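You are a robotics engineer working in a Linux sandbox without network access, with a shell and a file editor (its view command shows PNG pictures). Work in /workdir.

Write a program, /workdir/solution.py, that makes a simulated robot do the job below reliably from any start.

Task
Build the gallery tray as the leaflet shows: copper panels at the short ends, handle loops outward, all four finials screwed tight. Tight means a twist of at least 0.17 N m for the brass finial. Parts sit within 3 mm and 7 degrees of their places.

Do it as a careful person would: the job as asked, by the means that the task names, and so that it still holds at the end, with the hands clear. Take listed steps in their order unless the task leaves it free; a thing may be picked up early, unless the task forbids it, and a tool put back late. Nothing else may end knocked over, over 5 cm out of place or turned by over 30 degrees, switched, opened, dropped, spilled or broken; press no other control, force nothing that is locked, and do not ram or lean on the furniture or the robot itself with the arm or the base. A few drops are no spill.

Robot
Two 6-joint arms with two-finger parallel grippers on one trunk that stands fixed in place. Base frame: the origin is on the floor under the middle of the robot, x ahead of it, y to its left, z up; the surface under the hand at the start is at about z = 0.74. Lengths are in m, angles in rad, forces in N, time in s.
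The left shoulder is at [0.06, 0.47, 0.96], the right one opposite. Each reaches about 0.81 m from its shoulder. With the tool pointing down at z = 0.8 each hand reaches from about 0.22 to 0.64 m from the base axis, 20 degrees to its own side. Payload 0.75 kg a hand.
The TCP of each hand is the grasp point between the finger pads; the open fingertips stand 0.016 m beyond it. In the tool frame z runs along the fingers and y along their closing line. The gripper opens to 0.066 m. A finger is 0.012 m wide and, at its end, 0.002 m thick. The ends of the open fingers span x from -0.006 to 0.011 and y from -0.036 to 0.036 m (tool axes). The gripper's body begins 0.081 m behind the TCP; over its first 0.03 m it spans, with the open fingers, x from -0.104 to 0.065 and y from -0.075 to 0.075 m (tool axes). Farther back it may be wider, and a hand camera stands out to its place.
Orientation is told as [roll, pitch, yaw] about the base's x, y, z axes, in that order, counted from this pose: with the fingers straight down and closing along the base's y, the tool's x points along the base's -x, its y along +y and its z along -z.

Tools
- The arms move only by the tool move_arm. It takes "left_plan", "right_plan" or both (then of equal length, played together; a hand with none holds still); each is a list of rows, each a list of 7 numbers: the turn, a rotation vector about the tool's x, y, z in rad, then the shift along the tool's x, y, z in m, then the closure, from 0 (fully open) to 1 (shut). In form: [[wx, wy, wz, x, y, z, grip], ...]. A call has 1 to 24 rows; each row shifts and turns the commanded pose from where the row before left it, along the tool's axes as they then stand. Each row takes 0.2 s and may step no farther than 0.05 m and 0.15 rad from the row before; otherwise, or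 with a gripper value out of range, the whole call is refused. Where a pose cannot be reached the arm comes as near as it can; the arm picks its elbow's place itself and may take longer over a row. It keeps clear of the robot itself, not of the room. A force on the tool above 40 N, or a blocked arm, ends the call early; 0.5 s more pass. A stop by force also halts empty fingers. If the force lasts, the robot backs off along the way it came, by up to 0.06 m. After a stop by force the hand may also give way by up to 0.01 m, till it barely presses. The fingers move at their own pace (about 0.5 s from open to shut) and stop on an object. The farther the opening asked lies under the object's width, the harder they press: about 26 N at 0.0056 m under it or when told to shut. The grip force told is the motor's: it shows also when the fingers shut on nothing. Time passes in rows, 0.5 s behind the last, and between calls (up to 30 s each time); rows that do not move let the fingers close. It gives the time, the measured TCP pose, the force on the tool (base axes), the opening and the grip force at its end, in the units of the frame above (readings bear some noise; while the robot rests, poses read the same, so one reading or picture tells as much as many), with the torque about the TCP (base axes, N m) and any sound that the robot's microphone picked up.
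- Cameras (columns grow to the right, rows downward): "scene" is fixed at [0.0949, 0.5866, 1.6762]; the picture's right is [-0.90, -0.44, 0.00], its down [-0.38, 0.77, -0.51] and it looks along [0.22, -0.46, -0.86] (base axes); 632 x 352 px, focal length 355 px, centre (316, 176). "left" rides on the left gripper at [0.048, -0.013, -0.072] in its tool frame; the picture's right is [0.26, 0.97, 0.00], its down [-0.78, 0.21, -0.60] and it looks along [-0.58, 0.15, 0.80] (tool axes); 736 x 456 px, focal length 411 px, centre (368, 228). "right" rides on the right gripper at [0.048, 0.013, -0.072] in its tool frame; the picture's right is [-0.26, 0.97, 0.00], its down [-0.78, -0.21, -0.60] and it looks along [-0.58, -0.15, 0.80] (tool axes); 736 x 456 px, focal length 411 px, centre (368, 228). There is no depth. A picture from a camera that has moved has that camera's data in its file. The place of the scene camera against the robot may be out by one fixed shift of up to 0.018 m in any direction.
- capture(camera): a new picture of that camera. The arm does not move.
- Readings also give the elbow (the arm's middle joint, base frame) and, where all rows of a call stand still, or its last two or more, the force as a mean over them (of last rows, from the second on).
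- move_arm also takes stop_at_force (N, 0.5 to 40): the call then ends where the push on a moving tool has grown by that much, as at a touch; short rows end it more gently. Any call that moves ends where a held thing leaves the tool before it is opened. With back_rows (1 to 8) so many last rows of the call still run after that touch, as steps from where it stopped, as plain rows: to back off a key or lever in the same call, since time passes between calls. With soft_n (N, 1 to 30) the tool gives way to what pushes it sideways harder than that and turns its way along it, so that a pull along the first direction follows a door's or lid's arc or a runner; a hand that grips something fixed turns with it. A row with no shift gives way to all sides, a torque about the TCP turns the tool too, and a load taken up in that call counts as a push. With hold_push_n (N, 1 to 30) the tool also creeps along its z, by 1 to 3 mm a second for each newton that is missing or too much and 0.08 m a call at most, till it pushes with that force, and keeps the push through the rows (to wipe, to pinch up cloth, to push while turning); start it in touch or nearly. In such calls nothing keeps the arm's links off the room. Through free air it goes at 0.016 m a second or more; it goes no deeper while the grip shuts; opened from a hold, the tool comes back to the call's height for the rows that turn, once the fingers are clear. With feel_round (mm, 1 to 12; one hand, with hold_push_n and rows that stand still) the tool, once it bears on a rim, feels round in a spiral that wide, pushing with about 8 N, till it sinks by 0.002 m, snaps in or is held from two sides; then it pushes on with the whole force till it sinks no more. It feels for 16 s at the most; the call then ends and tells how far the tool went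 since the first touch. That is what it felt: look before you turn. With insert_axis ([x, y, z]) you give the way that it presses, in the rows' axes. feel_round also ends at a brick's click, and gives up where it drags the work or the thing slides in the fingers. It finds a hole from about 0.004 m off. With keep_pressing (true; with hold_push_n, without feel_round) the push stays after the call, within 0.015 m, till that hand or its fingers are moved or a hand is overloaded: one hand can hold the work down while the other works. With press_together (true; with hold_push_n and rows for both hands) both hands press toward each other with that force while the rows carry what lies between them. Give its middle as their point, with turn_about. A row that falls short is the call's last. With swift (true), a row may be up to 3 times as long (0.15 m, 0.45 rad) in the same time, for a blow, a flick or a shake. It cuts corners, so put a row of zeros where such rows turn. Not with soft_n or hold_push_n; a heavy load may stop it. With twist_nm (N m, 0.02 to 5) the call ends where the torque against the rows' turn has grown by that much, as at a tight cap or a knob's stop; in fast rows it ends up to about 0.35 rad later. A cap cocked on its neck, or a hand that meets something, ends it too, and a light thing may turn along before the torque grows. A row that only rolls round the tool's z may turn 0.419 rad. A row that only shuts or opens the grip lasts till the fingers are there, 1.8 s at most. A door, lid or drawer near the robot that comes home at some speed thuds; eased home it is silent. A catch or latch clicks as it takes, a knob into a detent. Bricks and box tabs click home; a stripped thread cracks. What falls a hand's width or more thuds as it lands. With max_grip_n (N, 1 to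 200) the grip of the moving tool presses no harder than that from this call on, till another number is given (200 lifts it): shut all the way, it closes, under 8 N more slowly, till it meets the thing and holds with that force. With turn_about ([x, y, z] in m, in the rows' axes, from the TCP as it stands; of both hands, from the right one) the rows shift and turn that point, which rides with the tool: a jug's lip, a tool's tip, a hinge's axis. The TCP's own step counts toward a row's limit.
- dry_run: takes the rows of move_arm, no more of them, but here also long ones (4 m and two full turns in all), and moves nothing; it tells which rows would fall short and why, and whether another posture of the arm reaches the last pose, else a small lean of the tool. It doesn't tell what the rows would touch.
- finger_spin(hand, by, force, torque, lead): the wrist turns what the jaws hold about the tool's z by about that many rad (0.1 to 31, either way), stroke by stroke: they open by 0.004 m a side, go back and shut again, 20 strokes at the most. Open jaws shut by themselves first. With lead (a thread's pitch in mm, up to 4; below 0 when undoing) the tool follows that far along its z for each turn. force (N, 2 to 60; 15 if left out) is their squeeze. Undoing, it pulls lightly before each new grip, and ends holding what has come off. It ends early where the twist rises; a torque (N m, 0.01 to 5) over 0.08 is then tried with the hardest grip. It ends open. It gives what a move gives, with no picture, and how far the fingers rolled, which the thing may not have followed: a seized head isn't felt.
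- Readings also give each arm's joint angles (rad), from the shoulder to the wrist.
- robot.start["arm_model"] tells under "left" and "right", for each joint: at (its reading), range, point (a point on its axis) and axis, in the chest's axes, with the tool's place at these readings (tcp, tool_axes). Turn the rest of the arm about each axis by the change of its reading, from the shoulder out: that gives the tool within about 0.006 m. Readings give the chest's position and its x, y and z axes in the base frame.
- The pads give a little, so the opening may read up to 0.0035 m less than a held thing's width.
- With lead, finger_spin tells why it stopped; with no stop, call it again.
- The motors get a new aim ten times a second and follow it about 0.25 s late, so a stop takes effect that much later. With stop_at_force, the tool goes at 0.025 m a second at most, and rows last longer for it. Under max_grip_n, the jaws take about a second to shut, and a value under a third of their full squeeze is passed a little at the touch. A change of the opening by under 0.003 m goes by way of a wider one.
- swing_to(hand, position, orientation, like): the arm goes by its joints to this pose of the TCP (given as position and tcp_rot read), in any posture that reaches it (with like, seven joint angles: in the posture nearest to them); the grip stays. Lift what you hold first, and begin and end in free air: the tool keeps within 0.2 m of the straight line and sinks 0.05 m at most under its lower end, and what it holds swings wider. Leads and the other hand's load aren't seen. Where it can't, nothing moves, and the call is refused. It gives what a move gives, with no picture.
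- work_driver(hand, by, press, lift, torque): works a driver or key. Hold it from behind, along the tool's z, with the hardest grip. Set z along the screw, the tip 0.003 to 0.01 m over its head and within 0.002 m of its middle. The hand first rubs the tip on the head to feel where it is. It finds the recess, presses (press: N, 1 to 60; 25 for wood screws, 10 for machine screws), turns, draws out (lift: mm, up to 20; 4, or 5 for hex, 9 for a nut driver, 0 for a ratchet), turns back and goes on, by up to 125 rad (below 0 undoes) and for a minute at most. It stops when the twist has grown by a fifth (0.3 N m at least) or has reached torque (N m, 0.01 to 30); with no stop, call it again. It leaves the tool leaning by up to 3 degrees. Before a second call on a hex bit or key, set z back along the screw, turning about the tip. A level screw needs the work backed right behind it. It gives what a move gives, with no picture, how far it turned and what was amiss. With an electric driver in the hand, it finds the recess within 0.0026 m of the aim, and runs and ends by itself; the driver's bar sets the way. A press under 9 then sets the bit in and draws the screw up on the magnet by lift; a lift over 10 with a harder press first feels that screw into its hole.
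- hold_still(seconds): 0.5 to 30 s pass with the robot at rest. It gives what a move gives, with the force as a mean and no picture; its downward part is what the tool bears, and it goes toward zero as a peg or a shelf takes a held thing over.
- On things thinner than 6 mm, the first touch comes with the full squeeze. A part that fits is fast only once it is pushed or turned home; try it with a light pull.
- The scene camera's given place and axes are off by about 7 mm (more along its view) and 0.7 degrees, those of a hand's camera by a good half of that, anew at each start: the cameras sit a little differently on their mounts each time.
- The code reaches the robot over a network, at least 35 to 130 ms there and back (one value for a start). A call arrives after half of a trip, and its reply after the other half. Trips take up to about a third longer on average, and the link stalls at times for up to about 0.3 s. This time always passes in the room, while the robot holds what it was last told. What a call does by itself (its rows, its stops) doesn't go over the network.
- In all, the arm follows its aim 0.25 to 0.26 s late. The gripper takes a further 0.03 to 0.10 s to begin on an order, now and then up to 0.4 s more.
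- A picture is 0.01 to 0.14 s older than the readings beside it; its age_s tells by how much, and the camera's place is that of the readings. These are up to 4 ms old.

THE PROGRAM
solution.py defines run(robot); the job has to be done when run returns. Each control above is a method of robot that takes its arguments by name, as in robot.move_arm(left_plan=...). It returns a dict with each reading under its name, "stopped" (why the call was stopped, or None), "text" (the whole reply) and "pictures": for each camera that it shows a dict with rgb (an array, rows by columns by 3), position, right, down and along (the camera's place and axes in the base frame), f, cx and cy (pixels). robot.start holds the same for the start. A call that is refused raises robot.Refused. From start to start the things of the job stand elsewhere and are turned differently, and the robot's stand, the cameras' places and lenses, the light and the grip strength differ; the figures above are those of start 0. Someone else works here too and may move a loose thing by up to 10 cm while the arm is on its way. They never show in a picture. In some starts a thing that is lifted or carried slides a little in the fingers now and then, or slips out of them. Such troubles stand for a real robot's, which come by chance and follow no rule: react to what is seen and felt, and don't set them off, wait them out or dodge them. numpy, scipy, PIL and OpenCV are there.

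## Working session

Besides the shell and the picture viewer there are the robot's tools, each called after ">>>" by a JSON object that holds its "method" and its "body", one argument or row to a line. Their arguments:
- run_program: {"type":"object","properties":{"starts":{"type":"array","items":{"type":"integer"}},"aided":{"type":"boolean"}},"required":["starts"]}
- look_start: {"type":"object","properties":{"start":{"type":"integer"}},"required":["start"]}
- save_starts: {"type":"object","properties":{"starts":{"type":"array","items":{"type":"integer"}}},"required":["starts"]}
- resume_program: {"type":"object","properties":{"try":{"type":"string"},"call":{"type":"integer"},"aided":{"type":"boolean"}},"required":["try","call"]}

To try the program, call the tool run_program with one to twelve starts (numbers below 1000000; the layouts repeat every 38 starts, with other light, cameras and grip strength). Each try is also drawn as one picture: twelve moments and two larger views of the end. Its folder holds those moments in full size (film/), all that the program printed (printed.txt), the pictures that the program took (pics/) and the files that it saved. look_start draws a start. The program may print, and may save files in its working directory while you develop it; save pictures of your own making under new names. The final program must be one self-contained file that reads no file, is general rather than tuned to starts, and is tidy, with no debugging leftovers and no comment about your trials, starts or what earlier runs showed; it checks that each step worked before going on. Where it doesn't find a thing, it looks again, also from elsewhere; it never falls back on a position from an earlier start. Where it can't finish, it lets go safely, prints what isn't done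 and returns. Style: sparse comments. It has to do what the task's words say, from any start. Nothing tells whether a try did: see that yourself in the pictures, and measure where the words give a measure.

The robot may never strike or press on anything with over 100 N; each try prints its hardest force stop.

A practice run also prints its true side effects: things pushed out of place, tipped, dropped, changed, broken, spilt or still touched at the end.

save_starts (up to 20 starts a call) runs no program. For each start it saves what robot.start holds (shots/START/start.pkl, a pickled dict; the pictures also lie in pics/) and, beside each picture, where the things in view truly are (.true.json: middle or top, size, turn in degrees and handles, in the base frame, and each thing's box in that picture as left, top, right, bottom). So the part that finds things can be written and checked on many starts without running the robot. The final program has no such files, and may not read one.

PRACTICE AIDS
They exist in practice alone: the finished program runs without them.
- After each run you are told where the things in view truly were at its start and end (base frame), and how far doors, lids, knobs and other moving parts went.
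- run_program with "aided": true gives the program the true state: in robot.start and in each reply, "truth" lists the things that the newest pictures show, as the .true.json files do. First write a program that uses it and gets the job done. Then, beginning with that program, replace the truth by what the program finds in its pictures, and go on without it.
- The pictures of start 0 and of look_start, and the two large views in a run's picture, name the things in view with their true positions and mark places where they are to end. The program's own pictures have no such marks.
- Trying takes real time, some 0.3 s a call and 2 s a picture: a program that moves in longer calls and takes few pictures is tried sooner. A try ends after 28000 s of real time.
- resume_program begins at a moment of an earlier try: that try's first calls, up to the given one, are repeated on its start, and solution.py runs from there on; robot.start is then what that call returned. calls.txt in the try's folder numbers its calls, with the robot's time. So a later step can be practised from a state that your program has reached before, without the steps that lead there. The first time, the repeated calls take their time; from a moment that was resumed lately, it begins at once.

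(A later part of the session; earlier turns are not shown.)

```bash
cd /workdir; cat src/70_build.py
```

```text
# ---------------------------------------------------------------- handling the parts

PITCH = 0.001
TIGHT = 0.27
# Each try at a seat: how widely the load sways, and how far it is set off along its length.
TRIES = [(1, 0), (1.3, 0), (1.3, 0.0015), (1.3, -0.0015), (2, 0), (1.5, 0.003), (1.5, -0.003), (2.5, 0)]


class Handler(Workplace):
    def see_tray(self, pic, near, least=20, play=1):
        """Refits the tray. True: the picture pins it down at the pose near; False: it is elsewhere; None: unclear."""
        scene, arm = self.scene, pic.arm
        boxes = scene.boxes(arm.part) + (arm.part.shape.solid(pic.tcp @ arm.hold) if arm.part else [])
        T = flat(*scene.tray[:2, 3], TABLE + FLOOR, yaw_of(scene.tray))
        edges = facing(pic, scene.tray, TRAY.edges, boxes)
        edges = edges[~pic.at(pic.colours["white"], pic.pixels(apply(T, edges[:, :3])))]
        fit = refit(pic, T, edges, pose(T[:3, :3], [*near[:2, 3], TABLE + FLOOR]),
                    np.array([1, 1, 15 * play, 2.5 * play, 2.5 * play, 0.5]) * MM)
        log('    tray', fit.count, fit.match, fit.x * 1e3, fit.doubt * 1e3)
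        if fit.surplus < least:
            return False if fit.surplus < -15 else None
        scene.move_tray(fit.pose)
        return True if fit.doubt[3:5].max() < 0.0004 else None

    def see_load(self, pic):
        """Refits the held part, which can only have slid or turned between the pads."""
        arm, shape = pic.arm, pic.arm.part.shape
        T = pic.tcp @ arm.hold
        if shape in PANELS:
            score, found, _ = match_flowers(pic, T, 0.3)
            seen = score > 0.25 or score > 0.15 and apart(T, found) < 0.003
            log('    load', score, untwist(inv(T) @ found) * 1e3)
        else:
            fit = refit(pic, T, facing(pic, T, shape.edges, shape.solid(T)), pic.tcp @ shift(z=0.01),
                        np.array([10, 60, 15, 2.5, 0.4, 2]) * MM)
            found, seen = fit.pose, fit.match > 0.4
            log('    load', fit.count, fit.match, fit.x * 1e3, fit.doubt * 1e3)
        if seen:
            arm.hold = inv(pic.tcp) @ found
        return seen

    def see_taken_panel(self, pic):
        """The camera grazes the panel's face, so the known height has to tell how far off its flowers are."""
        T = pic.tcp @ pic.arm.hold
        score, found, spot = match_flowers(pic, T, 0)
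        ray = spot - pic.camera[:3, 3]
        log('    taken', score, untwist(inv(T) @ found) * 1e3)
        found = shift(*ray * (T - found)[2, 3] / ray[2]) @ found
        if score > 0.18 and apart(T, found) < 0.006:
            pic.arm.hold = inv(pic.tcp) @ found

    def see_part(self, pic, part, play):
        fit = locate(pic, part.shape, part.pose, self.scene.boxes(part), play)
        log('    part', *((fit.count, fit.match, fit.colour, untwist(inv(part.pose) @ fit.pose) * 1e3) if fit else ['none']))
        seen = fit and (fit.match + fit.colour / 2 > 0.8 and fit.colour > 0.3 or part.shape is POST and fit.match > 0.55)
        if seen:
            part.pose = fit.pose
        return bool(seen)

    def check_part(self, part, arm, near, point, distance=0.21, play=0.004):
        """Looks for a part where it should be, if need be from a second side."""
        for turns, farther in ((0, 30, -30, 60, -60, 90, -90), 0), ((50, -50, 90, -90, 20, -20), 0.04):
            pic = self.look_at(point, [arm], distance=distance + farther, near=near, turns=turns)
            if pic and self.scene.over_tray(part.middle):
                self.see_tray(pic, part.pose)
            if pic and self.see_part(pic, part, play):
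                return
        self.scene.lose(part, part.middle)
        raise Failed(f"a {part.shape.name} is not where it should be")

    def find_tray(self, arm):
        """Looks at the whole tray, wherever it has got to."""
        scene = self.scene
        for aside in (0, 0), (0, 0.07), (0, -0.07), (0.07, 0), (-0.07, 0):
            pic = self.look_at(scene.tray[:3, 3] + [*aside, 0], [arm], distance=0.3)
            if pic:
                if self.see_tray(pic, scene.tray, 35):
                    return
                before = scene.tray
                for T in tray_guesses(pic):
                    scene.move_tray(T @ flat(0, 0, 0, PI * (angle(T, before) > PI / 2)))
                    if self.see_tray(pic, T, 70, 2):
                        return
                scene.move_tray(before)
        raise Failed("the tray is not to be seen")

    def seek(self, shape, point):
        """Looks for a missing part, first round the point, then all over the table."""
        scene = self.scene
        rests = [shift(z=z) @ T for T in RESTS[shape] for z in (TABLE, TABLE + FLOOR)] + [IN_RACK] * (shape in PANELS)
        point = np.r_[point[:2], TABLE + 0.02]
        others = sorted(self.table_points(), key=lambda p: norm(p - point))
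        for pic in itertools.chain(self.sweep([point]), self.sweep(others)):
            for _, fit in sorted([s for rest in rests for s in scene.sight(pic, shape, rest)], key=lambda s: -s[1].count)[:2]:
                log('    sighted', fit.match, fit.seen, fit.pose[:3, 3] * 1e3, fit.pose[2, 2])
                close = self.look_at(apply(fit.pose, shape.middle), distance=0.22, turns=(40, -40, 80, -80))
                if close:
                    scene.gather([pic, close], [s for rest in rests for s in scene.sight(close, shape, rest)])
                if not scene.missing(shape):
                    log('    found', scene.parts[-1].score, scene.parts[-1].middle * 1e3, scene.parts[-1].pose[2, 2])
                    return

    def holds(self, arm):
        width = GRIPS[arm.part.shape].width
        return max(0.001, width - 0.0035) < arm.gap < width + 0.002

    def check_grip(self, arm):
        if not self.holds(arm):
            raise Failed(f"the {arm.part.shape.name} is not in the fingers")

    def take(self, move):
        arm, part, grip = move.arm, move.part, GRIPS[move.part.shape]
        part.pose = part.pose @ move.turn

        def grasp(height=0):
            return shift(z=height) @ part.pose @ move.grasp

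        over = part.shape.heights(part.pose)[1] + 0.022 - grasp()[2, 3]
        for _ in range(2):
            if part.slot is None:
                self.check_part(part, arm, grasp(), (part.middle + grasp()[:3, 3]) / 2)
            if not arm.reaches(grasp(), -0.003):
                raise Failed(f"the {part.shape.name} has to be taken another way")
            self.travel(arm, hover(grasp(), 0.02))
            arm.get_in_step()
            arm.spread(max(grip.opening, 0.036))
            arm.ease(grasp(over + 0.015), 0.02)
            arm.ease(grasp(over + 0.006))
            if part.slot is not None or self.see_part(arm.look(), part, 0.002):
                break
        arm.spread(grip.opening)
        arm.ease(grasp(over))
        arm.move(grasp(), 0.006)
        log('    at grasp', untwist(inv(grasp()) @ arm.tcp) * 1e3)
        if (arm.tcp - grasp())[2, 3] > 0.002:
            arm.move(grasp(-min(0.004, (arm.tcp - grasp())[2, 3])))
        if (arm.tcp - grasp())[2, 3] > 0.005:
            raise Failed(f"the fingers do not get down to the {part.shape.name}")
        arm.fingers(0)
        arm.part, arm.hold = part, twist(untwist(inv(arm.tcp) @ grasp()) * [0, 1, 0, 1, 0, 1]) @ inv(move.grasp)
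        log('    gap', arm.gap * 1e3, untwist(inv(grasp()) @ arm.tcp) * 1e3)
        self.check_grip(arm)
        if part.shape in PANELS:
            self.see_taken_panel(arm.look())

    def carry(self, arm, to, on_tray):
        """Brings the held part over the pose to, by way of a pose that shows the tray; tells whether it is there."""
        scene = self.scene
        T = to @ inv(arm.hold)
        T = hover(T, T[2, 3] - arm.part.shape.heights(to)[0])
        self.rise(arm)
        self.check_grip(arm)
        boxes = scene.boxes(arm.part)

        def worth(P):
            view = View(arm, arm.motors(P))
            edges = facing(view, scene.tray, TRAY.edges[::3], boxes + arm.part.shape.solid(P @ arm.hold))
            across = 1 - edges[view.shows(apply(scene.tray, edges[:, :3])), 3:5] ** 2
            return min(across.sum(0).min(), 30) - 50 * apart(P, T)

        drawn_back = [shift(*rot_z(yaw_of(T)) @ X * d) @ T for d in (-0.04, 0.04, 0.08, 0.12, 0.16, 0.2, 0.25)]
        self.travel(arm, max([T] + [P for P in drawn_back if on_tray and free_cost(arm, P, boxes) < np.inf], key=worth))
        self.check_grip(arm)
        pic = arm.look()
        self.see_load(pic)
        return self.see_tray(pic, to)

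    def height_over(self, arm, to):
        middle = arm.part.shape.middle
        return (apply(arm.tcp @ arm.hold, middle) - apply(to, middle))[2]

    def thread(self, arm, place, entry, sway):
        """Lowers the load past an opening while the wrist sways it round; tells whether it went in."""
        T, end = place() @ inv(arm.hold), max(entry - 0.009, -0.002)
        poses, size = [], np.array([1 / HAND, 1 / HAND, 0.5 / max(0.02, arm.part.shape.half[0])]) * sway
        for k, height in enumerate(np.linspace(entry + 0.002, entry - 0.004, 14)):
            turn = rot(size * [np.cos(1.1 * k), np.sin(1.1 * k), np.sin(0.7 * k)])
            poses.append(shift(z=height) @ T @ shift(z=-HAND) @ pose(turn) @ shift(z=HAND))
        arm.follow(arm.line(poses[0], 0.004) + poses[1:] + arm.line(shift(z=end) @ T, 0.002, poses[-1]))
        height = self.height_over(arm, place())
        log('    thread', entry * 1e3, (height - entry) * 1e3, (arm.tcp - T)[:2, 3] * 1e3, arm.force)
        return height < entry - (0.0028 if arm.part.shape is FINIAL else 0.0045)

    def enter(self, arm, place, entries, sway):
        """Lines the load up with its seat and lowers it there; where it catches, it is lifted out again."""
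        def goal(height):
            return shift(z=height) @ place() @ inv(arm.hold)

        def sinks():
            for entry in entries:
                if not self.thread(arm, place, entry, sway):
                    return False
            if arm.part.shape is FINIAL:
                return True
            for height in [*np.arange(entry - 0.016, 0.004, -0.013), -0.002]:
                arm.move(goal(height), 0.004)
                log('    sink', height * 1e3, self.height_over(arm, place()) * 1e3, (arm.tcp - goal(0))[:2, 3] * 1e3, arm.force)
                if self.height_over(arm, place()) > height + (0.007 if height > 0 else 0.0055):
                    return False
            return True

        arm.ease(goal(entries[0] + 0.018))
        arm.ease(goal(entries[0] + 0.012))
        self.check_grip(arm)
        pic = arm.look()
        self.see_load(pic)
        if self.see_tray(pic, goal(0)) is False and self.scene.over_tray(place()[:3, 3]):
            self.line_up(arm, place)
            return False
        if self.height_over(arm, place()) < entries[0] + 0.008:
            arm.move(goal(entries[0] + 0.018))
        arm.ease(goal(entries[0] + 0.006))
        if sinks():
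            return True
        arm.move(goal(entries[0] + 0.028), 0.008)
        return False

    def line_up(self, arm, place):
        on_tray = self.scene.over_tray(place()[:3, 3])
        if not self.carry(arm, place(), on_tray) and on_tray:
            self.find_tray(arm)
        T = place() @ inv(arm.hold)
        T = hover(T, T[2, 3] - arm.part.shape.heights(place())[0])
        if apart(T, arm.tcp) > 0.01:
            self.travel(arm, T)

    def give(self, arm, target, slot=None):
        part, scene, grip = arm.part, self.scene, GRIPS[arm.part.shape]
        on_tray, seat, aside = scene.over_tray(target[:3, 3]), inv(scene.tray) @ target, 0

        def place():
            return scene.tray @ seat if on_tray else target

        self.line_up(arm, place)
        if slot is not None or part.shape in PANELS and abs(target[2, 1]) < 0.3:
            entries = [0.0475, 0.038] if part.shape is POST and abs(seat[0, 3]) < 0.01 else grip.entries if on_tray else [0.01]
            for sway, aside in TRIES:
                if self.enter(arm, lambda: place() @ shift(aside), entries, grip.sway * sway):
                    break
                if aside < 0:
                    self.line_up(arm, place)
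            else:
                raise Failed(f"the {part.shape.name} does not go in")
        else:
            arm.move(shift(z=-0.001) @ place() @ inv(arm.hold), 0.006)
        log('    seated', self.height_over(arm, place()) * 1e3, (arm.tcp @ arm.hold - place())[:2, 3] * 1e3, arm.force)
        self.check_grip(arm)
        if part.shape is FINIAL and slot is not None:
            part.tight = self.screw(arm, slot)
        part.pose, part.slot, arm.part = place(), None, None
        arm.fingers(grip.opening)
        if slot is not None:
            self.check_part(part, arm, arm.tcp, 0.8 * part.middle + 0.2 * scene.tray[:3, 3], 0.23, 0.002)
            if apart(part.pose, place()) > 0.005:
                raise Failed(f"the {part.shape.name} sits beside its place")
            part.pose, part.slot = place(), slot

    def pull_tray(self, step):
        """Slides the tray by a part that sits on its middle line; tells whether there was one to hold."""
        scene, moves = self.scene, []
        for part in scene.riders():
            lever = (part.middle - scene.tray[:3, 3]) * [1, 1, 0]
            if part.slot is not None and norm(np.cross(lever, step)) < 0.01 * norm(step):
                to = shift(*step) @ part.pose
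                take = grip_costs(self.arms, part.shape, part.pose, scene.boxes(part))
                moves.append(Move(self.arms, part, take, grip_costs(self.arms, part.shape, to, []), to))
                moves[-1].cost += DETOUR * (lever @ step < 0)
        move = min(moves, key=lambda m: m.cost, default=None)
        if move is None or move.cost == np.inf:
            return False
        arm = move.arm
        log('PULL', step * 1e3, move.part.shape.name, move.cost, arm.name)
        self.find_tray(arm)
        self.take(move)
        before = arm.tcp
        try:
            arm.drag(step)
        finally:
            scene.move_tray(flat(*arm.tcp[:2, 3], 0, yaw_of(arm.tcp @ inv(before))) @ shift(*-before[:2, 3]) @ scene.tray)
            arm.part = None
            arm.fingers(GRIPS[move.part.shape].opening)
        log('    pulled', (arm.tcp - before)[:3, 3] * 1e3, yaw_of(arm.tcp @ inv(before)) * 1e3)
        self.find_tray(arm)
        return True

    def slide_rail(self, rail, arm, touch, step):
        """Draws a rail over the table with the shut fingers' tip in one of its holes."""
        def at(height):
            return shift(z=height) @ rail.pose @ touch

        self.check_part(rail, arm, at(0), rail.middle, 0.3)
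        arm.spread(0)
        self.travel(arm, hover(at(0), 0.02))
        arm.get_in_step()
        for height in 0.025, 0.016, 0.008:
            arm.ease(at(height), 0.02)
        arm.move(at(-0.007), 0.003)
        before = arm.tcp
        log('    pressed', (arm.tcp - at(0))[:3, 3] * 1e3, arm.force)
        arm.move(shift(*step) @ at(-0.007), 0.005)
        log('    slid', (arm.tcp - at(0))[:3, 3] * 1e3, arm.force)
        rail.pose = shift(*(arm.tcp - before)[:2, 3]) @ rail.pose
        arm.move(shift(z=0.008) @ arm.tcp, 0.002)
        self.check_part(rail, arm, arm.tcp, rail.middle, 0.3, 0.012)

    def regrip(self, arm, slot, height, start):
        """Lets go of a finial, winds the wrist back to start and lines up anew; tells how high the finial stands."""
        arm.fingers(0.036)
        arm.move(shift(z=0.012) @ arm.true_pose(arm.goal))
        if not arm.in_step:
            arm.get_in_step()
        arm.roll(start - arm.goal[5])
        pic = arm.look()
        self.see_tray(pic, self.scene.tray @ slot)
        T = shift(z=height) @ self.scene.tray @ slot
        fit = refit(pic, T, facing(pic, T, FINIAL.edges, FINIAL.solid(T)), T, np.array([3, 3, 0.01, 0.7, 0.7, 3]) * MM)
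        log('    finial', fit.match, fit.x[3:] * 1e3, (height + fit.x[5]) * 1e3)
        if fit.match > 0.3:
            height, T = np.clip(height + fit.x[5] / 2, 0, 0.008), fit.pose
        T = tool([*T[:2, 3], TABLE + FLOOR + slot[2, 3] + height + 0.021], yaw_of(arm.true_pose(arm.goal)) + PI)
        arm.ease(shift(z=0.005) @ T)
        for _ in range(3):
            arm.ease(T)
            if apart(arm.tcp, T) < 0.002:
                break
        arm.spread(0)
        return height

    def tighten(self, arm):
        """Turns on in small steps with the full grip; tells whether the twist came up."""
        twists = [0]
        while arm.goal[5] < 1.5:
            stopped = arm.roll(0.08 if twists[-1] > 0.13 else 0.15, max_grip_n=200)
            twists.append(arm.twist)
            log('    tighten', arm.q[5], (arm.goal - arm.q)[5] * 1e3, arm.twist, arm.force, arm.gap * 1e3)
            if stopped or not self.holds(arm):
                break
            if np.mean(twists[-2:]) > TIGHT:
                return True
        return False

    def screw(self, arm, slot):
        """Runs the held finial down its thread in light strokes, then tightens it; tells whether it is tight."""
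        height, down, tight = 0.0068, False, False
        for stroke in range(18):
            try:
                if stroke:
                    height = self.regrip(arm, slot, height, -1 if down else -2.85)
                start = arm.q[5]
                if down:
                    tight, stopped = self.tighten(arm), False
                else:
                    stopped = arm.roll(2.85 - arm.goal[5], twist_nm=0.08, max_grip_n=9)
                    log('    stroke', arm.q[5], arm.twist, arm.force, arm.gap * 1e3, (arm.tcp - self.scene.tray @ slot)[:3, 3] * 1e3)
            except Failed as trouble:
                log('    SCREW TROUBLE', trouble)
                continue
            if tight or arm.gap < 0.012:
                break
            height = max(0, height - PITCH * (arm.q[5] - start) / 2 / PI)
            down = not down and height < (0.0025 if stopped else 0.0001)
        arm.spread(0.036)
        arm.roll(0, max_grip_n=200)
        return tight


class Builder(Handler):
    def halfway_places(self, part):
        """Free places where a part can be set down to be taken anew, the handiest for both arms first."""
        scene, shape = self.scene, part.shape
        if shape in PANELS:
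            places = [scene.tray @ S for S in [slot(0, 0, 0, 90)] + scene.open_slots(shape)]
            return [T for T in places if all(apart(T, other.pose) > 0.045 for other in scene.parts)]
        turns = {FINIAL: [0], POST: (0, 30, 60), RAIL: (0, 15, -15), HANDLE: range(0, 360, 30)}[shape]
        places, boxes = [], scene.boxes(part)
        for p, turn in itertools.product(grid(range(220, 621, 15), range(-240, 241, 30), [0]), turns):
            T = flat(*p[:2], TABLE + FLOOR * scene.over_tray(p), yaw_of(scene.tray) + turn * DEG)
            if scene.on_table(apply(T, shape.corners)):
                room = clearance(apply(shift(z=0.02 * scene.over_tray(p)) @ T, shape.edges[::3, :3]), 0, boxes + PLATFORM)
                if room > 0.008:
                    places.append((norm(p[:2] - [0.3, 0]) - 3 * room + RANDOM.uniform(0, 0.1), T))
        return [T for _, T in sorted(places, key=lambda place: place[0])[:50]]

    def best_slide(self, rail, give):
        """The slide that makes a rail handiest: cost, arm, the tool's pose in the rail's frame, and step."""
        scene, boxes = self.scene, self.scene.boxes(rail)

        def awkward(arm, T):
            return pose_cost(arm, T, hand_balls(0, arm.side), boxes) if arm.reaches(hover(T, 0.02)) else np.inf

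        touches = [(arm, hole, tool(rail.middle + rail.pose[:3, 0] * hole + RAIL.half[2] * Z, yaw * DEG, tilt * DEG)
                    @ shift(*-FINGER[0][0])) for arm, hole, yaw, tilt in
                   itertools.product(self.arms, (-0.125, 0, 0.125), range(0, 360, 15), (25, 35, 45))]
        touches = [touch for touch in touches if awkward(touch[0], touch[2]) < np.inf]
        outline, options = apply(rail.pose, RAIL.edges[::4, :3]), [(np.inf,)]
        for step in grid(range(-90, 91, 15), range(-120, 121, 40), [0]):
            if step.any() and scene.on_table(apply(rail.pose, RAIL.corners * 0.7) + step) and all(
                    clearance(outline + u * step, 0, boxes) > 0.013 * u for u in (0.25, 0.5, 0.75, 1)):
                take = grip_costs(self.arms, RAIL, shift(*step) @ rail.pose, boxes)
                cost = Move(self.arms, rail, take, give, rail.pose).cost + 10 * norm(step)
                along, across, _ = step @ rail.pose[:3, :3]
                options += [(cost + awkward(arm, T) + awkward(arm, shift(*step) @ T) + 0.5 * T[:3, 2] @ step / norm(step),
                             arm, inv(rail.pose) @ T, step) for arm, hole, T in touches
                            if cost < min(o[0] for o in options) and (not hole or along * np.sign(hole) > 4 * abs(across))]
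        return min(options, key=lambda o: o[0])

    def plan(self, parts, slots):
        """The best move for one of these parts: straight to a slot if that is easy, or else halfway."""
        scene, arms, shape = self.scene, self.arms, parts[0].shape
        takes = [grip_costs(arms, shape, part.pose, scene.boxes(part)) for part in parts]
        gives = [grip_costs(arms, shape, scene.tray @ S, scene.boxes(*parts), shape is FINIAL) for S in slots]
        moves = [[Move(arms, part, take, give, scene.tray @ S, S) for S, give in zip(slots, gives)]
                 for part, take in zip(parts, takes)]
        pairs = zip(*linear_sum_assignment([[min(move.cost, 100) for move in row] for row in moves]))
        # Panels change hands in open slots, so the hardest goes first; other parts make room for each other.
        for i, j in sorted(pairs, key=lambda pair: moves[pair[0]][pair[1]].cost, reverse=shape in PANELS):
            best, part = moves[i][j], parts[i]
            for T in self.halfway_places(part) if best.cost > DETOUR else []:
                there = grip_costs(arms, shape, T, scene.boxes(part))
                move = Move(arms, part, takes[i], there, T)
                move.cost += Move(arms, part, there, gives[j], T).cost + DETOUR
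                best = min(best, move, key=lambda m: m.cost)
            if shape is RAIL and best.cost > 2 * DETOUR:
                cost, *slide = self.best_slide(part, gives[j])
                if cost + DETOUR < best.cost:
                    best.cost, best.slide = cost + DETOUR, slide
            best.bound_for = slots[j]
            if best.cost < np.inf:
                break
        return best

    def shift_tray(self, least_x=0.0):
        """Slides the tray, as little as will do, to where the hands reach its corners upright; tells whether it did."""
        scene = self.scene
        boxes = scene.boxes(TRAY, *scene.riders()) + PLATFORM
        outline = apply(scene.tray, slab(147, 84.5, -9, 0, 5)[:, :3])

        def strain(step):
            corners = [tool((scene.tray @ S)[:3, 3] + step + 0.04 * Z) for S in SLOTS[FINIAL]]
            stretch = max(min(arm.stretch(T) for arm in self.arms) for T in corners)
            return max(0, stretch - 0.565) + max(0, least_x - scene.tray[0, 3] - step[0]) + 0.1 * norm(step)

        def free(a, b):
            return all(scene.on_table(apply(shift(*s) @ scene.tray, TRAY.corners[:8] * 0.8))
                       and clearance(outline + s, 0, boxes) > 0.012 for s in (a / 2, a, a + b / 2, a + b) if s.any())

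        ways = [(scene.tray[:3, 1] * y, scene.tray[:3, 0] * x) for x, y, _ in grid(*[range(-120, 121, 15)] * 2, [0])]
        ways.sort(key=lambda way: strain(sum(way)) + 0.008 * sum(step.any() for step in way))
        way = next(way for way in ways if free(*way))
        return strain(np.zeros(3)) > 0.015 and any([step.any() and self.pull_tray(step) for step in way])

    def free_hands(self):
        """After a failed step: puts down what is still held, and notes what has been lost."""
        arm = self.busy
        part = arm.part
        if part and self.holds(arm):
            self.give(arm, part.pose)
        elif part:
            self.scene.lose(part, apply(arm.tcp @ arm.hold, part.shape.middle))
            arm.part = None
            arm.fingers(max(arm.gap + 0.01, GRIPS[part.shape].opening))
        self.rise(arm)

    def advance(self, shape):
        scene = self.scene
        if scene.missing(shape):
            self.seek(shape, scene.last_seen)
        if not scene.loose(shape):
            raise Failed(f"a {shape.name} is nowhere to be seen")
        if shape is FINIAL:
            self.shift_tray()
        parts, slots = scene.loose(shape), scene.open_slots(shape)
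        for _ in range(3):
            move = self.plan(parts, slots)
            if move.cost > 3 * DETOUR and self.shift_tray(0.395 * (shape is RAIL)):
                move = self.plan(parts, slots)
            if move.cost == np.inf:
                break
            log_move(self, move)
            if move.slide:
                self.slide_rail(move.part, *move.slide)
            else:
                self.take(move)
                self.give(move.arm, move.to, move.slot)
            if move.part.slot is not None:
                return
            parts, slots = [move.part], [move.bound_for]
        raise Failed(f"a {shape.name} or its place is out of reach")

    def build(self, shapes=SLOTS):
        for shape in shapes:
            troubles = 0
            while self.scene.open_slots(shape):
                try:
                    self.free_hands()
                    save_state(self)
                    self.advance(shape)
                    troubles = 0
                except Failed as trouble:
                    log('TROUBLE', trouble)
                    troubles += 1
                    if troubles > 5:
                        raise
```

```bash
cd /workdir; for f in dev/hooks.py dev/e15.py dev/ed.py dev/off.py dev/sim.py dev/mock.py; do echo "#### $f"; cat $f; done
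```

```text
#### dev/hooks.py

# ---- dev hooks
import pickle, os, time, sys, re
np.set_printoptions(precision=1, suppress=True, linewidth=200)
_LOGF = open('log.txt', 'a', buffering=1)
CALLS = []; NOW = [0, 0]
def log(*a): print('[%d %ds p%d]' % (len(CALLS), NOW[0], NOW[1] - 1), *[('%.3g' % v if isinstance(v, (float, np.floating)) else v) for v in a], file=_LOGF)
class Rec:
    def __init__(s, robot):
        s._r = robot; s.start = robot.start; s.Refused = robot.Refused; s.f = open('calls.pkl', 'wb'); s.n = 0
        pickle.dump(robot.start, s.f)
    def __getattr__(s, k):
        def f(**kw):
            try: r = getattr(s._r, k)(**kw)
            except s.Refused as e:
                pickle.dump((k, kw, str(e)), s.f); s.f.flush(); log('REFUSED', k, e); raise
            c = dict(r); c['pictures'] = {n: {a: b for a, b in p.items() if a != 'rgb'} for n, p in r['pictures'].items()}
            CALLS.append(k); pickle.dump((k, kw, c), s.f); s.f.flush(); NOW[0] = r.get('time') or NOW[0]
            if r.get('truth'): s.truth = r['truth']
            ex = {a: b for a, b in c.items() if not a.startswith(('left_', 'right_', 'chest', 'left joints', 'right joints')) and a not in ('pictures', 'truth', 'text', 'time', 'taken', 'stops so far') and b}
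            if ex: log('  reply', k, ex)
            return r
        return f
_SHOTF = open('shots.pkl', 'wb'); _look = Arm.look
def _shot(arm):
    p = _look(arm); NOW[1] += 1
    pickle.dump(dict(tag=sys._getframe(1).f_code.co_name, h=arm.name, call=len(CALLS), camera=p.camera, tcp=p.tcp, gap=p.gap, q=p.q, hold=arm.hold, held=arm.part and arm.part.shape.name, truth=arm.robot.__dict__.get('truth'),
                     scene=JOB and JOB[0].scene and (JOB[0].scene.tray, [(q.shape.name, q.pose, q.slot is not None) for q in JOB[0].scene.parts if q is not arm.part])), _SHOTF); _SHOTF.flush(); return p
Arm.look = _shot
JOB = []; _init = Workplace.__init__
def _init2(self, robot): JOB.append(self); _init(self, Rec(robot))
Workplace.__init__ = _init2
def save_state(b):
    sc=b.scene
    pickle.dump(dict(tray=sc.tray,leaflet=sc.leaflet,rack=sc.rack,footing=sc.footing,x=b.calx,mounts=[a.mount for a in b.arms],busy=b.arms.index(b.busy),
        parts=[(p.shape.name,p.pose,None if p.slot is None else [S is p.slot for S in SLOTS[p.shape]].index(True)) for p in sc.parts]),open('state_%d.pkl'%len(CALLS),'wb'))
def load_state(b,f):
    d=pickle.load(open(f,'rb'));sc=b.scene=Scene(d['tray']);sc.leaflet,sc.rack,sc.footing,b.calx=d['leaflet'],d['rack'],d['footing'],d['x'];SH={s.name:s for s in SLOTS}
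    for i,a in enumerate(b.arms): a.mount=d['mounts'][i];a.calibrate(d['x'][18*i:18*i+18]);a.get_in_step()
    b.busy=b.arms[d['busy']]
    for n,T,k in d['parts']: sc.parts.append(Part(SH[n],T));sc.parts[-1].slot=None if k is None else SLOTS[SH[n]][k]
def log_move(b,m):
    G=GRIPS[m.part.shape];j=[g is m.grasp for g in G.poses].index(True)
    log('MOVE',m.part.shape.name,m.cost,m.arm.name,m.part.middle*1e3,m.to[:3,3]*1e3,G.tilts[j],round(m.grasp[0,3]*1e3),'RELAY'*(m.slot is None),m.slide and ('SLIDE',m.slide[0].name,(m.part.pose@m.slide[1])[:3,2]*10,round(m.slide[1][0,3]*1e3),m.slide[2]*1e3) or '')
START=int(os.getcwd().split('start')[-1].split('_')[0]) if 'start' in os.getcwd() else 0
def resume(robot, run, call):
    first = pickle.load(open('/workdir/runs/%s/calls.pkl' % run, 'rb'))
    robot.start = {**first, **robot.start, 'pictures': first['pictures'], 'arm_model': first['arm_model']}
    b = Builder(robot); load_state(b, '/workdir/runs/%s/state_%d.pkl' % (run, call)); return b

DROP = [None]; _send = Arm.send
def _send2(arm, aims):
    if DROP[0] is None or not arm.part: return _send(arm, aims)
    P = np.array([arm.aim[:3, 3]] + [T[:3, 3] for T in aims]); s = np.cumsum(norm(np.diff(P, axis=0), axis=1))
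    if s[-1] < DROP[0]: DROP[0] -= s[-1]; return _send(arm, aims)
    k = int((s >= DROP[0]).argmax()); DROP[0] = None; rows = []
    for i, T in enumerate(aims[:k + 2]):
        rows.append([*untwist(inv(arm.aim) @ T).tolist(), 1.0 if i < k else float(1 - (arm.gap + 0.005) / OPEN)]); arm.aim = T
    arm.robot.move_arm(**{arm.name + '_plan': rows[:24]}); arm.read(arm.robot.move_arm(**{arm.name + '_plan': [[0] * 6 + [1]]}))
    log('DEVDROP', arm.part.shape.name, arm.tcp[:3, 3] * 1e3)
    arm.lose_step(); arm.trim = np.zeros(6); raise Failed('dev drop')
Arm.send = _send2
def mem():
    import resource; return int(resource.getrusage(resource.RUSAGE_SELF).ru_maxrss / 1024), int(time.process_time())
#### dev/e15.py

def drops(b):
    rng = np.random.default_rng(START); sc = b.scene; b.build([POST]); _take = b.take
    def take(m):
        _take(m)
        if rng.random() < (0.6 if m.part.shape in PANELS else 0.85): DROP[0] = 0.08 if rng.random() < 0.6 else rng.uniform(0.1, 0.3)
    b.take = take; b.seek = lambda *a: None; b.shift_tray = lambda *a: False
    for shape in list(SLOTS)[1:]:
        for k in range(len(SLOTS[shape])):
            if not sc.loose(shape): break
            try: DROP[0] = None; b.advance(shape)
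            except Failed as e:
                log('TROUBLE', e); DROP[0] = None; n = len(sc.parts)
                try:
                    b.free_hands()
                    if len(sc.parts) < n:
                        for turn in (0, 70, -70, 140):
                            if b.look_at(np.r_[sc.last_seen[:2], 0.76], distance=0.26, turns=(turn, turn * 0.7, -turn)): log('DROPPIC', shape.name, sc.last_seen * 1e3)
                except Failed as e: log('TROUBLE2', e); b.busy.part = None
def run(robot):
    import traceback
    b = Builder(robot)
    try:
        b.survey()
        if START >= 1000: drops(b)
        else: b.build()
        b.travel(b.busy, parked(b.busy))
    except Exception:
        log('CRASH', traceback.format_exc())
    log('END', {s.name: len(b.scene.open_slots(s)) for s in SLOTS if b.scene.open_slots(s)}, sum(p.tight for p in b.scene.parts), mem())
#### dev/ed.py
def sub(f,*pairs):
    s=open(f).read()
    for a,b in zip(pairs[::2],pairs[1::2]):
        assert s.count(a)==1,(f,a,s.count(a)); s=s.replace(a,b)
    open(f,'w').write(s)
def cut(f,a,b,new):
    s=open(f).read();i=s.index(a);j=s.index(b,i+1) if b else len(s);open(f,'w').write(s[:i]+new+s[j:])
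#### dev/off.py
import pickle,sys,glob,os
exec(''.join(open(f).read() for f in sorted(glob.glob('/workdir/src/*.py'))))
np.set_printoptions(precision=2, suppress=True, linewidth=200)
class FakeArm:
    def __init__(s,name): s.name=name; s.side=1 if name=='left' else -1
    def true_pose(s,q): return s.tcp
    lens=410.9,np.array([367.5,227.5]),np.array([736,456])
def mkpic(s):
    a=FakeArm(s['h']);a.q=s['q'];a.gap=s['gap'];a.tcp=s['tcp'];a.eye=inv(s['tcp'])@s['camera'];a.cast=s.get('cast',np.zeros(2))
    p=Picture(dict(rgb=cv2.imdecode(s['png'],1) if 'png' in s else cv2.imread(s['file'])[:,:,::-1].copy(),f=410.9,cx=368,cy=228),a);p.tag=s['tag'];p.truth=s.get('truth');return p
def rect(p,F,half,cell,step=0.005):
    im=np.ascontiguousarray(p.from_above(p.rgb,F,half,cell)[:,:,::-1]); o=im.copy()
    for ax in (0,1):
        n=int(half[ax]/step)
        for k in range(-n,n+1):
            c=int(round((k*step+half[ax])/cell))
            if ax==0: cv2.line(o,(c,0),(c,9999),(0,0,255),1); cv2.putText(im,'%g'%round(k*step*1e3,1),(c+1,10),0,.35,(255,255,0),1);cv2.putText(o,'%g'%round(k*step*1e3,1),(c+1,10),0,.35,(255,255,0),1)
            else: cv2.line(o,(0,c),(9999,c),(0,0,255),1); cv2.putText(im,'%g'%round(k*step*1e3,1),(0,c-1),0,.35,(255,255,0),1);cv2.putText(o,'%g'%round(k*step*1e3,1),(0,c-1),0,.35,(255,255,0),1)
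    return cv2.addWeighted(im,.7,o,.3,0)
def hs(ims):
    H=max(i.shape[0] for i in ims); return np.hstack([np.pad(i,((0,H-i.shape[0]),(0,2),(0,0))) for i in ims])
def vs(ims):
    H=max(i.shape[1] for i in ims); return np.vstack([np.pad(i,((0,2),(0,H-i.shape[1]),(0,0))) for i in ims])
def ray(p,uv): d=p.camera[:3,:3]@np.r_[(np.array(uv)-p.centre)/p.f,1]; return p.camera[:3,3],d/norm(d)
def tri(obs):
    A=np.zeros((3,3));b=np.zeros(3)
    for p,uv in obs:
        o,d=ray(p,uv);M=np.eye(3)-np.outer(d,d);A+=M;b+=M@o
    X=np.linalg.solve(A,b);return X,[norm(np.cross(X-ray(p,uv)[0],ray(p,uv)[1]))*1e3 for p,uv in obs]
def onz(p,uv,z): o,d=ray(p,uv); return o+d*(z-o[2])/d[2]
def calls(run):
    f=open(run+'/calls.pkl','rb');o=[]
    while 1:
        try:o.append(pickle.load(f))
        except Exception:return o
class FakeRobot:
    def __init__(s,start): s.start=start
def draw(p,T,edges,im=None,col=(0,0,255),sc=1):
    if im is None: im=cv2.resize(np.ascontiguousarray(p.rgb[:,:,::-1]),None,fx=sc,fy=sc,interpolation=cv2.INTER_CUBIC)
    for u in p.project(apply(inv(p.camera)@T,edges[:,:3])):
        if abs(u).max()<3000: cv2.circle(im,tuple(np.round(((u+.5)*sc-.5)*16).astype(int)),14,col,-1,cv2.LINE_AA,4)
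    return im
SH={s.name:s for s in SLOTS}
def shots(run):
    f=open(run+'/shots.pkl','rb');o=[]
    while 1:
        try:o.append(pickle.load(f))
        except Exception:break
    F=sorted([g for g in glob.glob(run+'/pics/*.png') if 'scene' not in g and int(os.path.basename(g).split('_')[0])],key=lambda g:int(os.path.basename(g).split('_')[0]))
    for s,g in zip(o,F[-len(o):] if len(F)>len(o)+1 or os.path.exists(run+'/film.png') else F): s['file']=g
    return o
def log(*a): print(*a)
def load(run):
    d=pickle.load(open(run+'/scene.pkl','rb'));R=FakeRobot(pickle.load(open(run+'/calls.pkl','rb')));arms=[Arm(R,'left'),Arm(R,'right')]
    for i,a in enumerate(arms): a.calibrate(d['x'][18*i:18*i+18])
    sc=Scene(d['tray']);sc.leaflet=d['leaflet'];sc.rack=d['rack']
    for n,T,s in d['parts']: sc.parts.append(Part(SH[n],T));sc.parts[-1].score=s;sc.footing=np.vstack([sc.footing,apply(T,SH[n].corners)])
    return arms,sc
def top(sc,truth=(),k=400):
    im=np.full((int(.7*k),int(1.4*k),3),255,np.uint8);px=lambda P:np.c_[(.7-P[:,1])*k,(.82-P[:,0])*k].astype(np.int32);C=grid(*[(-1000,1000)]*3)
    def bx(b,col): cv2.polylines(im,[cv2.convexHull(px(apply(b[0],C*b[1])))],True,col,1)
    for b in PLATFORM+sc.rack+TRAY.solid(sc.tray): bx(b,(90,90,90))
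    T,h=sc.leaflet;cv2.polylines(im,[px(apply(T,[(-.1,h[1],-.1),(-.1,-h[1],-.1),(-.1,-h[1],.2),(-.1,h[1],.2)]))],True,(200,0,200),1)
    for p in sc.parts:
        for b in p.shape.solid(p.pose): bx(b,{'steel':(255,0,0),'brass':(0,160,200),'copper':(0,0,255),'wood':(0,60,100)}[p.shape.colour])
        cv2.putText(im,'%.1f'%getattr(p,'score',0),tuple(px(p.middle[None])[0]+[5,-3]),0,.3,(0,0,0),1)
    for t in truth: cv2.circle(im,tuple(px(np.array([t['centre']]))[0]),2,(0,200,0),-1)
    return im
def state(run,call=None):
    run='runs/'+run;R=FakeRobot(pickle.load(open(run+'/calls.pkl','rb')));b=Builder(R)
    call=call or max(int(g.split('_')[-1][:-4]) for g in glob.glob(run+'/state_*'))
    d=pickle.load(open('%s/state_%d.pkl'%(run,call),'rb'));sc=b.scene=Scene(d['tray']);sc.leaflet,sc.rack,sc.footing=d['leaflet'],d['rack'],d['footing']
    for i,a in enumerate(b.arms): a.calibrate(d['x'][18*i:18*i+18])
    for n,T,k in d['parts']: sc.parts.append(Part(SH[n],T));sc.parts[-1].slot=None if k is None else SLOTS[SH[n]][k]
    return b
#### dev/sim.py
exec(open('dev/off.py').read());exec(open('dev/lay.py').read())
START=pickle.load(open('runs/015_start0/calls.pkl','rb'))
NM={'grooved post':POST,'brass panel':BRASS,'copper panel':COPPER,'wooden rail':RAIL,'loop handle':HANDLE,'brass finial':FINIAL}
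def synth(n,seed=0):
    rng=np.random.default_rng(n+100*seed);R=FakeRobot(START);arms=[Arm(R,'left'),Arm(R,'right')]
    for a in arms: a.calibrate(np.r_[rng.normal(size=6)*[.01,.004,.006,.04,.03,.035],np.zeros(12)])
    T=things(n);t=T[[t['name'] for t in T].index('oblong tray')];sc=Scene(flat(*t['centre'][:2],.75,wrap(t['yaw']*DEG-PI/2,PI)+PI/2))
    for t in T:
        sh=NM.get(t['name'])
        if sh: P=flat(*t['centre'][:2],.752 if sh in PANELS else .74,(t['yaw']-90*(sh is HANDLE))*DEG)@shift(*-sh.middle[:2]);sc.parts.append(Part(sh,P))
    sc.find_rack();far=max(apply(p.pose,p.shape.corners)[:,0].max() for p in sc.parts if p.shape is RAIL)
    sc.leaflet=leaflet_box(flat(max(far+.03,.66),sc.tray[1,3]-.08*(n in(8,36)),TABLE,0))
    for sh in SLOTS:
        while sc.missing(sh):
            s=1 if sh is POST else -1;P=flat(rng.uniform(.28,.66),sc.tray[1,3]+s*rng.uniform(.19,.5),.74,rng.uniform(0,6.3))@shift(*-sh.middle[:2])
            if clearance(apply(P,sh.edges[:,:3]),0,sc.boxes())>.015: sc.parts.append(Part(sh,P))
    sc.footing=np.vstack([sc.footing]+[apply(p.pose,p.shape.corners) for p in sc.parts])
    b=Builder.__new__(Builder);b.arms,b.scene=arms,sc;return b
def brief(m):
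    G=GRIPS[m.part.shape];j=[g is m.grasp for g in G.poses].index(True)
    return '%s%s %.1f %s t%d'%(m.part.shape.name[:4],'>'*(m.slot is None),m.cost,m.arm.name[0],G.tilts[j])+(' @%d,%d'%tuple(m.part.middle[:2]*1e3) if m.cost>9 else '')
#### dev/mock.py
exec(open('dev/sim.py').read())
IMG=cv2.imread(shots('runs/018_start6')[94]['file'])[:,:,::-1].copy()
class Mock:
    class Refused(Exception): pass
    def __init__(s,b): s.b=b;s.T={a.name:a.reading for a in b.arms};s.g={'left':0,'right':0};s.n=0;s.rows=0;s.pics=0;s.tw=0;s.w=0.02
    def reply(s):
        r={'stopped':None}
        for h,T in s.T.items():
            r.update({h+'_position':T[:3,3],h+'_tcp_rot':Rotation.from_matrix(T[:3,:3]@DOWN).as_euler('xyz'),h+'_finger_gap':max((1-s.g[h])*OPEN,s.w[h] if isinstance(s.w,dict) else s.w),h+'_ft_force':[0,0,0],h+'_torque':-T[:3,2]*.3,h+'_joint angles':[0]*7})
        return r
    def move_arm(s,**k):
        s.n+=1
        for h in s.T:
            for row in k.get(h+'_plan',[]):
                assert norm(row[3:6])<=.05 and (norm(row[:3])<=.15 or norm(row[:2])==0 and abs(row[2])<.419) and len(k[h+'_plan'])<=24,row
                s.T[h]=s.T[h]@twist(np.array(row[:6],float));s.g[h]=row[6];s.rows+=1
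        return s.reply()
    def swing_to(s,hand,position,orientation,like): s.n+=1;s.T[hand]=pose(Rotation.from_euler('xyz',orientation).as_matrix()@DOWN,position);return s.reply()
    def capture(s,camera):
        s.pics+=1;a=s.b.arms[camera=='right'];C=shift(*a.camera_bias)@s.T[camera]@a.mount
        return {'pictures':{camera:dict(rgb=IMG,position=C[:3,3],right=C[:3,0],down=C[:3,1],along=C[:3,2])}}
SAG=SAG*0;FRICTION=FRICTION*0;time.sleep=lambda t:None
def save_state(b): pass
def mock(n):
    b=synth(n);R=b.robot=Mock(b);b.busy=b.arms[0];R.w={'left':0,'right':0}
    for a in b.arms: a.robot=R;a.get_in_step(parked(a))
    b.see_tray=lambda *a:True;b.see_part=lambda *a:True;b.see_load=lambda p:True;b.see_taken_panel=lambda p:None
    t=b.take
    def take(m): R.w[m.arm.name]=getattr(m,'grip',GRIPS[m.part.shape]).width;t(m)
    b.take=take;return b
if __name__=='__main__':
    def log(*a):
        if a[0] in('TROUBLE','PULL'): print(*a)
    def log_move(b,m): print(brief(m),end='; ')
    for n in map(int,sys.argv[1:]):
        b=mock(n);b.build();print('\ncalls',b.robot.n,'rows',b.robot.rows,'pics',b.robot.pics,[p.tight for p in b.scene.parts if p.shape is FINIAL])
```

```bash
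cd /workdir; for f in dev/show.py tmp/lg.sh tmp/st.py tmp/cl.py tmp/p2.py tmp/d1.py tmp/d3.py; do echo "#### $f"; cat $f; done
```

```text
#### dev/show.py
exec(open('dev/off.py').read())
ims=[];sc=float(os.environ.get('SC',1))
for a in sys.argv[1:]:
    if not a.lstrip('-').isdigit(): S=shots(glob.glob('runs/*'+a)[-1]);continue
    s=S[int(a)];p=mkpic(s);im=np.ascontiguousarray(p.rgb[:,:,::-1])
    if s['scene'] and not os.environ.get('RAW'):
        W,P=s['scene'];L=[(TRAY,W,(255,0,255))]+[(SH[n],T,(0,0,255)) for n,T,_ in P]+([(SH[s['held']],p.tcp@s['hold'],(255,255,0))] if s['held'] else []);B=[b for sh,T,_ in L for b in sh.solid(T)]
        for sh,T,c in L:
            e=facing(p,T,sh.edges if c[0]!=255 or sh not in PANELS else np.vstack([sh.edges,sh.flowers]),B);e=e[p.at(p.clear,p.pixels(apply(T,e[:,:3])))];draw(p,T,e[::1 if c[1] else 2],im,c)
    cv2.putText(im,'%s %s %s'%(a,s['tag'],s['h']),(5,450),0,.6,(0,255,255),2);ims.append(cv2.resize(im,None,fx=sc,fy=sc,interpolation=cv2.INTER_AREA if sc<1 else cv2.INTER_CUBIC))
n=max(1,int(2.05/sc));cv2.imwrite('tmp/a.png',vs([hs(ims[i:i+n]) for i in range(0,len(ims),n)]))
#### tmp/lg.sh
#!/bin/bash
# lg.sh RUN from to
awk -v a=$2 -v b=$3 '{n=substr($1,2)+0; if ($1 ~ /^\[/ && n>=a && n<=b) print}' /workdir/runs/$1/log.txt | grep -v -E "${4:-ease}" | sed -E 's/ +/ /g; s/\[ /[/g; s/ \]/]/g; s/([0-9])\.([] ])/\1\2/g' | cut -c1-${W:-200}
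#### tmp/st.py
import sys,glob,re
for run in sorted(glob.glob('runs/%s*'%sys.argv[1])):
    o=[];ent=None
    for l in open(run+'/log.txt'):
        w=l.split()
        if len(w)<4: continue
        if w[3]=='MOVE': o.append([w[4][0]+("'" if 'RELAY' in l else '>' if 'SLIDE' in l else ''),0]);ent=None
        if w[3]=='thread' and o:
            ent=ent or w[4]
            o[-1][1]+=w[4]==ent
        if w[3]=='TROUBLE' and o: o[-1][0]='!'+o[-1][0]
    print(run.split('start')[1].rjust(4),' '.join(a+(str(n) if n>1 else '') for a,n in o),w[1])
#### tmp/cl.py
exec(open('dev/off.py').read())
C=calls('runs/'+sys.argv[1])
for i in range(int(sys.argv[2]),int(sys.argv[3])+1):
    k,kw,r=C[i];h='left' if 'left_plan' in kw or 'left' in kw.values() else 'right'
    if isinstance(r,dict) and h+'_position' in r:
        a=Arm(FakeRobot(C[0]),h);a.read(r);print(i,k[:5],h[0],len(kw.get(h+'_plan',[])),np.array(r[h+'_position'])*1e3,a.q,a.stretch(a.tcp).round(3),r[h+'_ft_force'],round(a.gap*1e3,1),r.get('heard') or '',(r['stopped'] or '')[:60])
#### tmp/p2.py
exec(open('dev/sim.py').read())
def log(*a): pass
def log_move(b,m):
    if m.cost>5 or m.slide: o.append(brief(m)+(' slide %s %s'%(m.slide[0].name[0],(m.slide[2][:2]*1e3).astype(int)) if m.slide else ''))
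def take(b,m): m.arm.part=m.part
def give(b,arm,to,slot=None): arm.part.pose,arm.part.slot=to,slot
def slide_rail(b,r,arm,touch,step): r.pose=shift(*step)@r.pose
_pull=Handler.pull_tray
class Ok(Exception): pass
def pull(b,step):
    def t(m): raise Ok
    b.take=t
    try: _pull(b,step);o.append('NOPULL');return False
    except Ok: b.scene.move_tray(shift(*step)@b.scene.tray);o.append('pull %s'%(step[:2]*1e3).astype(int));return True
    finally: del b.take
Builder.take,Builder.give,Builder.slide_rail,Builder.pull_tray=take,give,slide_rail,pull
for n in map(int,sys.argv[1:]):
    b=synth(n,int(os.environ.get('SEED',0)));sc=b.scene;o=[];t=time.time();t0=(sc.tray[:2,3]*1e3).astype(int)
    for sh in SLOTS:
        for k in range(8):
            if not sc.loose(sh): break
            try: b.advance(sh)
            except Failed as e:
                o.append('FAIL %s %s'%(sh.name,[(p.middle[:2]*1e3).astype(int).tolist() for p in sc.loose(sh)]))
                for p,S in zip(sc.loose(sh),sc.open_slots(sh)): p.pose,p.slot=sc.tray@S,S
    print(n,t0,'; '.join(o),round(time.time()-t),flush=True)
#### tmp/d1.py
exec(open('dev/off.py').read())
import re
CASES=[]
for n in (1001,1003,1007,1009):
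    run='runs/020_start%d'%n;cur=None
    for l in open(run+'/log.txt'):
        w=l.split()
        if len(w)>3 and w[3]=='TROUBLE': cur=None
        if len(w)>3 and w[3]=='DROPPIC':
            name=' '.join(w[4:6]) if w[5]=='panel' else w[4]
            if cur is None: cur=[run,name,np.array(list(map(float,l[l.rindex('[')+1:l.rindex(']')].split())))*1e-3,[]];CASES.append(cur)
            cur[3].append(int(w[2][1:-1]))
if __name__=='__main__':
    for i,c in enumerate(CASES):
        S=shots(c[0]);t=S[c[3][0]]['truth'];key=c[1].split()[0] if 'panel' not in c[1] else c[1]
        t=sorted([x for x in t if key in x['name']],key=lambda x:norm(np.array(x['centre'][:2])-c[2][:2]))[:1]
        print(i,c[0][-4:],c[1],c[2]*1e3,c[3],[{k:v for k,v in x.items() if k in('centre','yaw','size')} for x in t])
#### tmp/d3.py
__name__='x';exec(open('tmp/d1.py').read())
for r,n,ps in [('018_start1','brass panel',[101,102]),('018_start13','copper panel',[117,169]),('018_start15','finial',[192,193]),('018_start20','copper panel',[138,139]),('020_start20','post',[44,45]),('020_start20','post',[108,109]),('020_start20','post',[124,125]),('020_start107','post',[47,54]),('020_start81','post',[55,56]),('020_start98','post',[75,76]),('020_start98','post',[94,95]),('020_start1003','post',[44,46]),('018_start1','post',[56,57]),('018_start13','post',[55,56]),('018_start15','post',[44,46]),('018_start13','handle',[221,222])]:
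    CASES.append(['runs/'+r,n,None,ps])
def case(i):
    run,name,pt,ps=CASES[i];S=shots(run);_,sc=load(run);W,P=S[ps[0]]['scene'];sc.tray=W;sc.leaflet=(sc.leaflet[0]@shift(z=sc.leaflet[1][2]-.15),np.r_[sc.leaflet[1][:2],.15]);sc.parts=[Part(SH[n],T) for n,T,_ in P]
    for p,(n,T,seated) in zip(sc.parts,P):
        if seated: p.slot=min(SLOTS[p.shape],key=lambda S:norm(apply(W@S,p.shape.middle)-p.middle))
    return sc,SH[name],[mkpic(S[k]) for k in ps[:3]]
if 'd3' in sys.argv[0]:
  ims=[]
  for i in eval(sys.argv[1]):
    sc,sh,pics=case(i);t=time.time()
    H={p:sc.hint(p,sh) for p in pics}
    for k in range(int(os.environ.get('R',1))):
      if k and fits:
        for p in pics: H[p]=H[p]*~p.covered(sh.solid(fits[0].pose))
      fits=sorted(filter(None,[find_tumbled(sh,r,l,H,sc.boxes()) for r in sc.rests(sh) for l in (0,1)]),key=lambda f:-f.worth)
    if not fits: print(i,'none');continue
    f=fits[0];m=apply(f.pose,sh.middle)
    print(i,sh.name,'%.2f %.2f %d'%(f.match,f.seen,f.worth),m*1e3,np.abs(f.pose[2,:3]),'low %.1f'%(sh.heights(f.pose)[0]*1e3),[int(g.worth) for g in fits[1:]],'%.1fs'%(time.time()-t))
    for p in pics[:2]:
        e=facing(p,f.pose,sh.edges,sh.solid(f.pose));c=p.pixels(m);r=int(max(40,sh.half.max()*1.3/.26*411));im=cv2.getRectSubPix(draw(p,f.pose,e[::2]),(2*r,2*r),tuple(c.tolist()));im=cv2.resize(im,(185,185),interpolation=cv2.INTER_AREA);cv2.putText(im,str(i),(3,15),0,.5,(0,255,255),1);ims.append(im)
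  cv2.imwrite('tmp/a.png',vs([hs(ims[i:i+8]) for i in range(0,len(ims),8)]))
```

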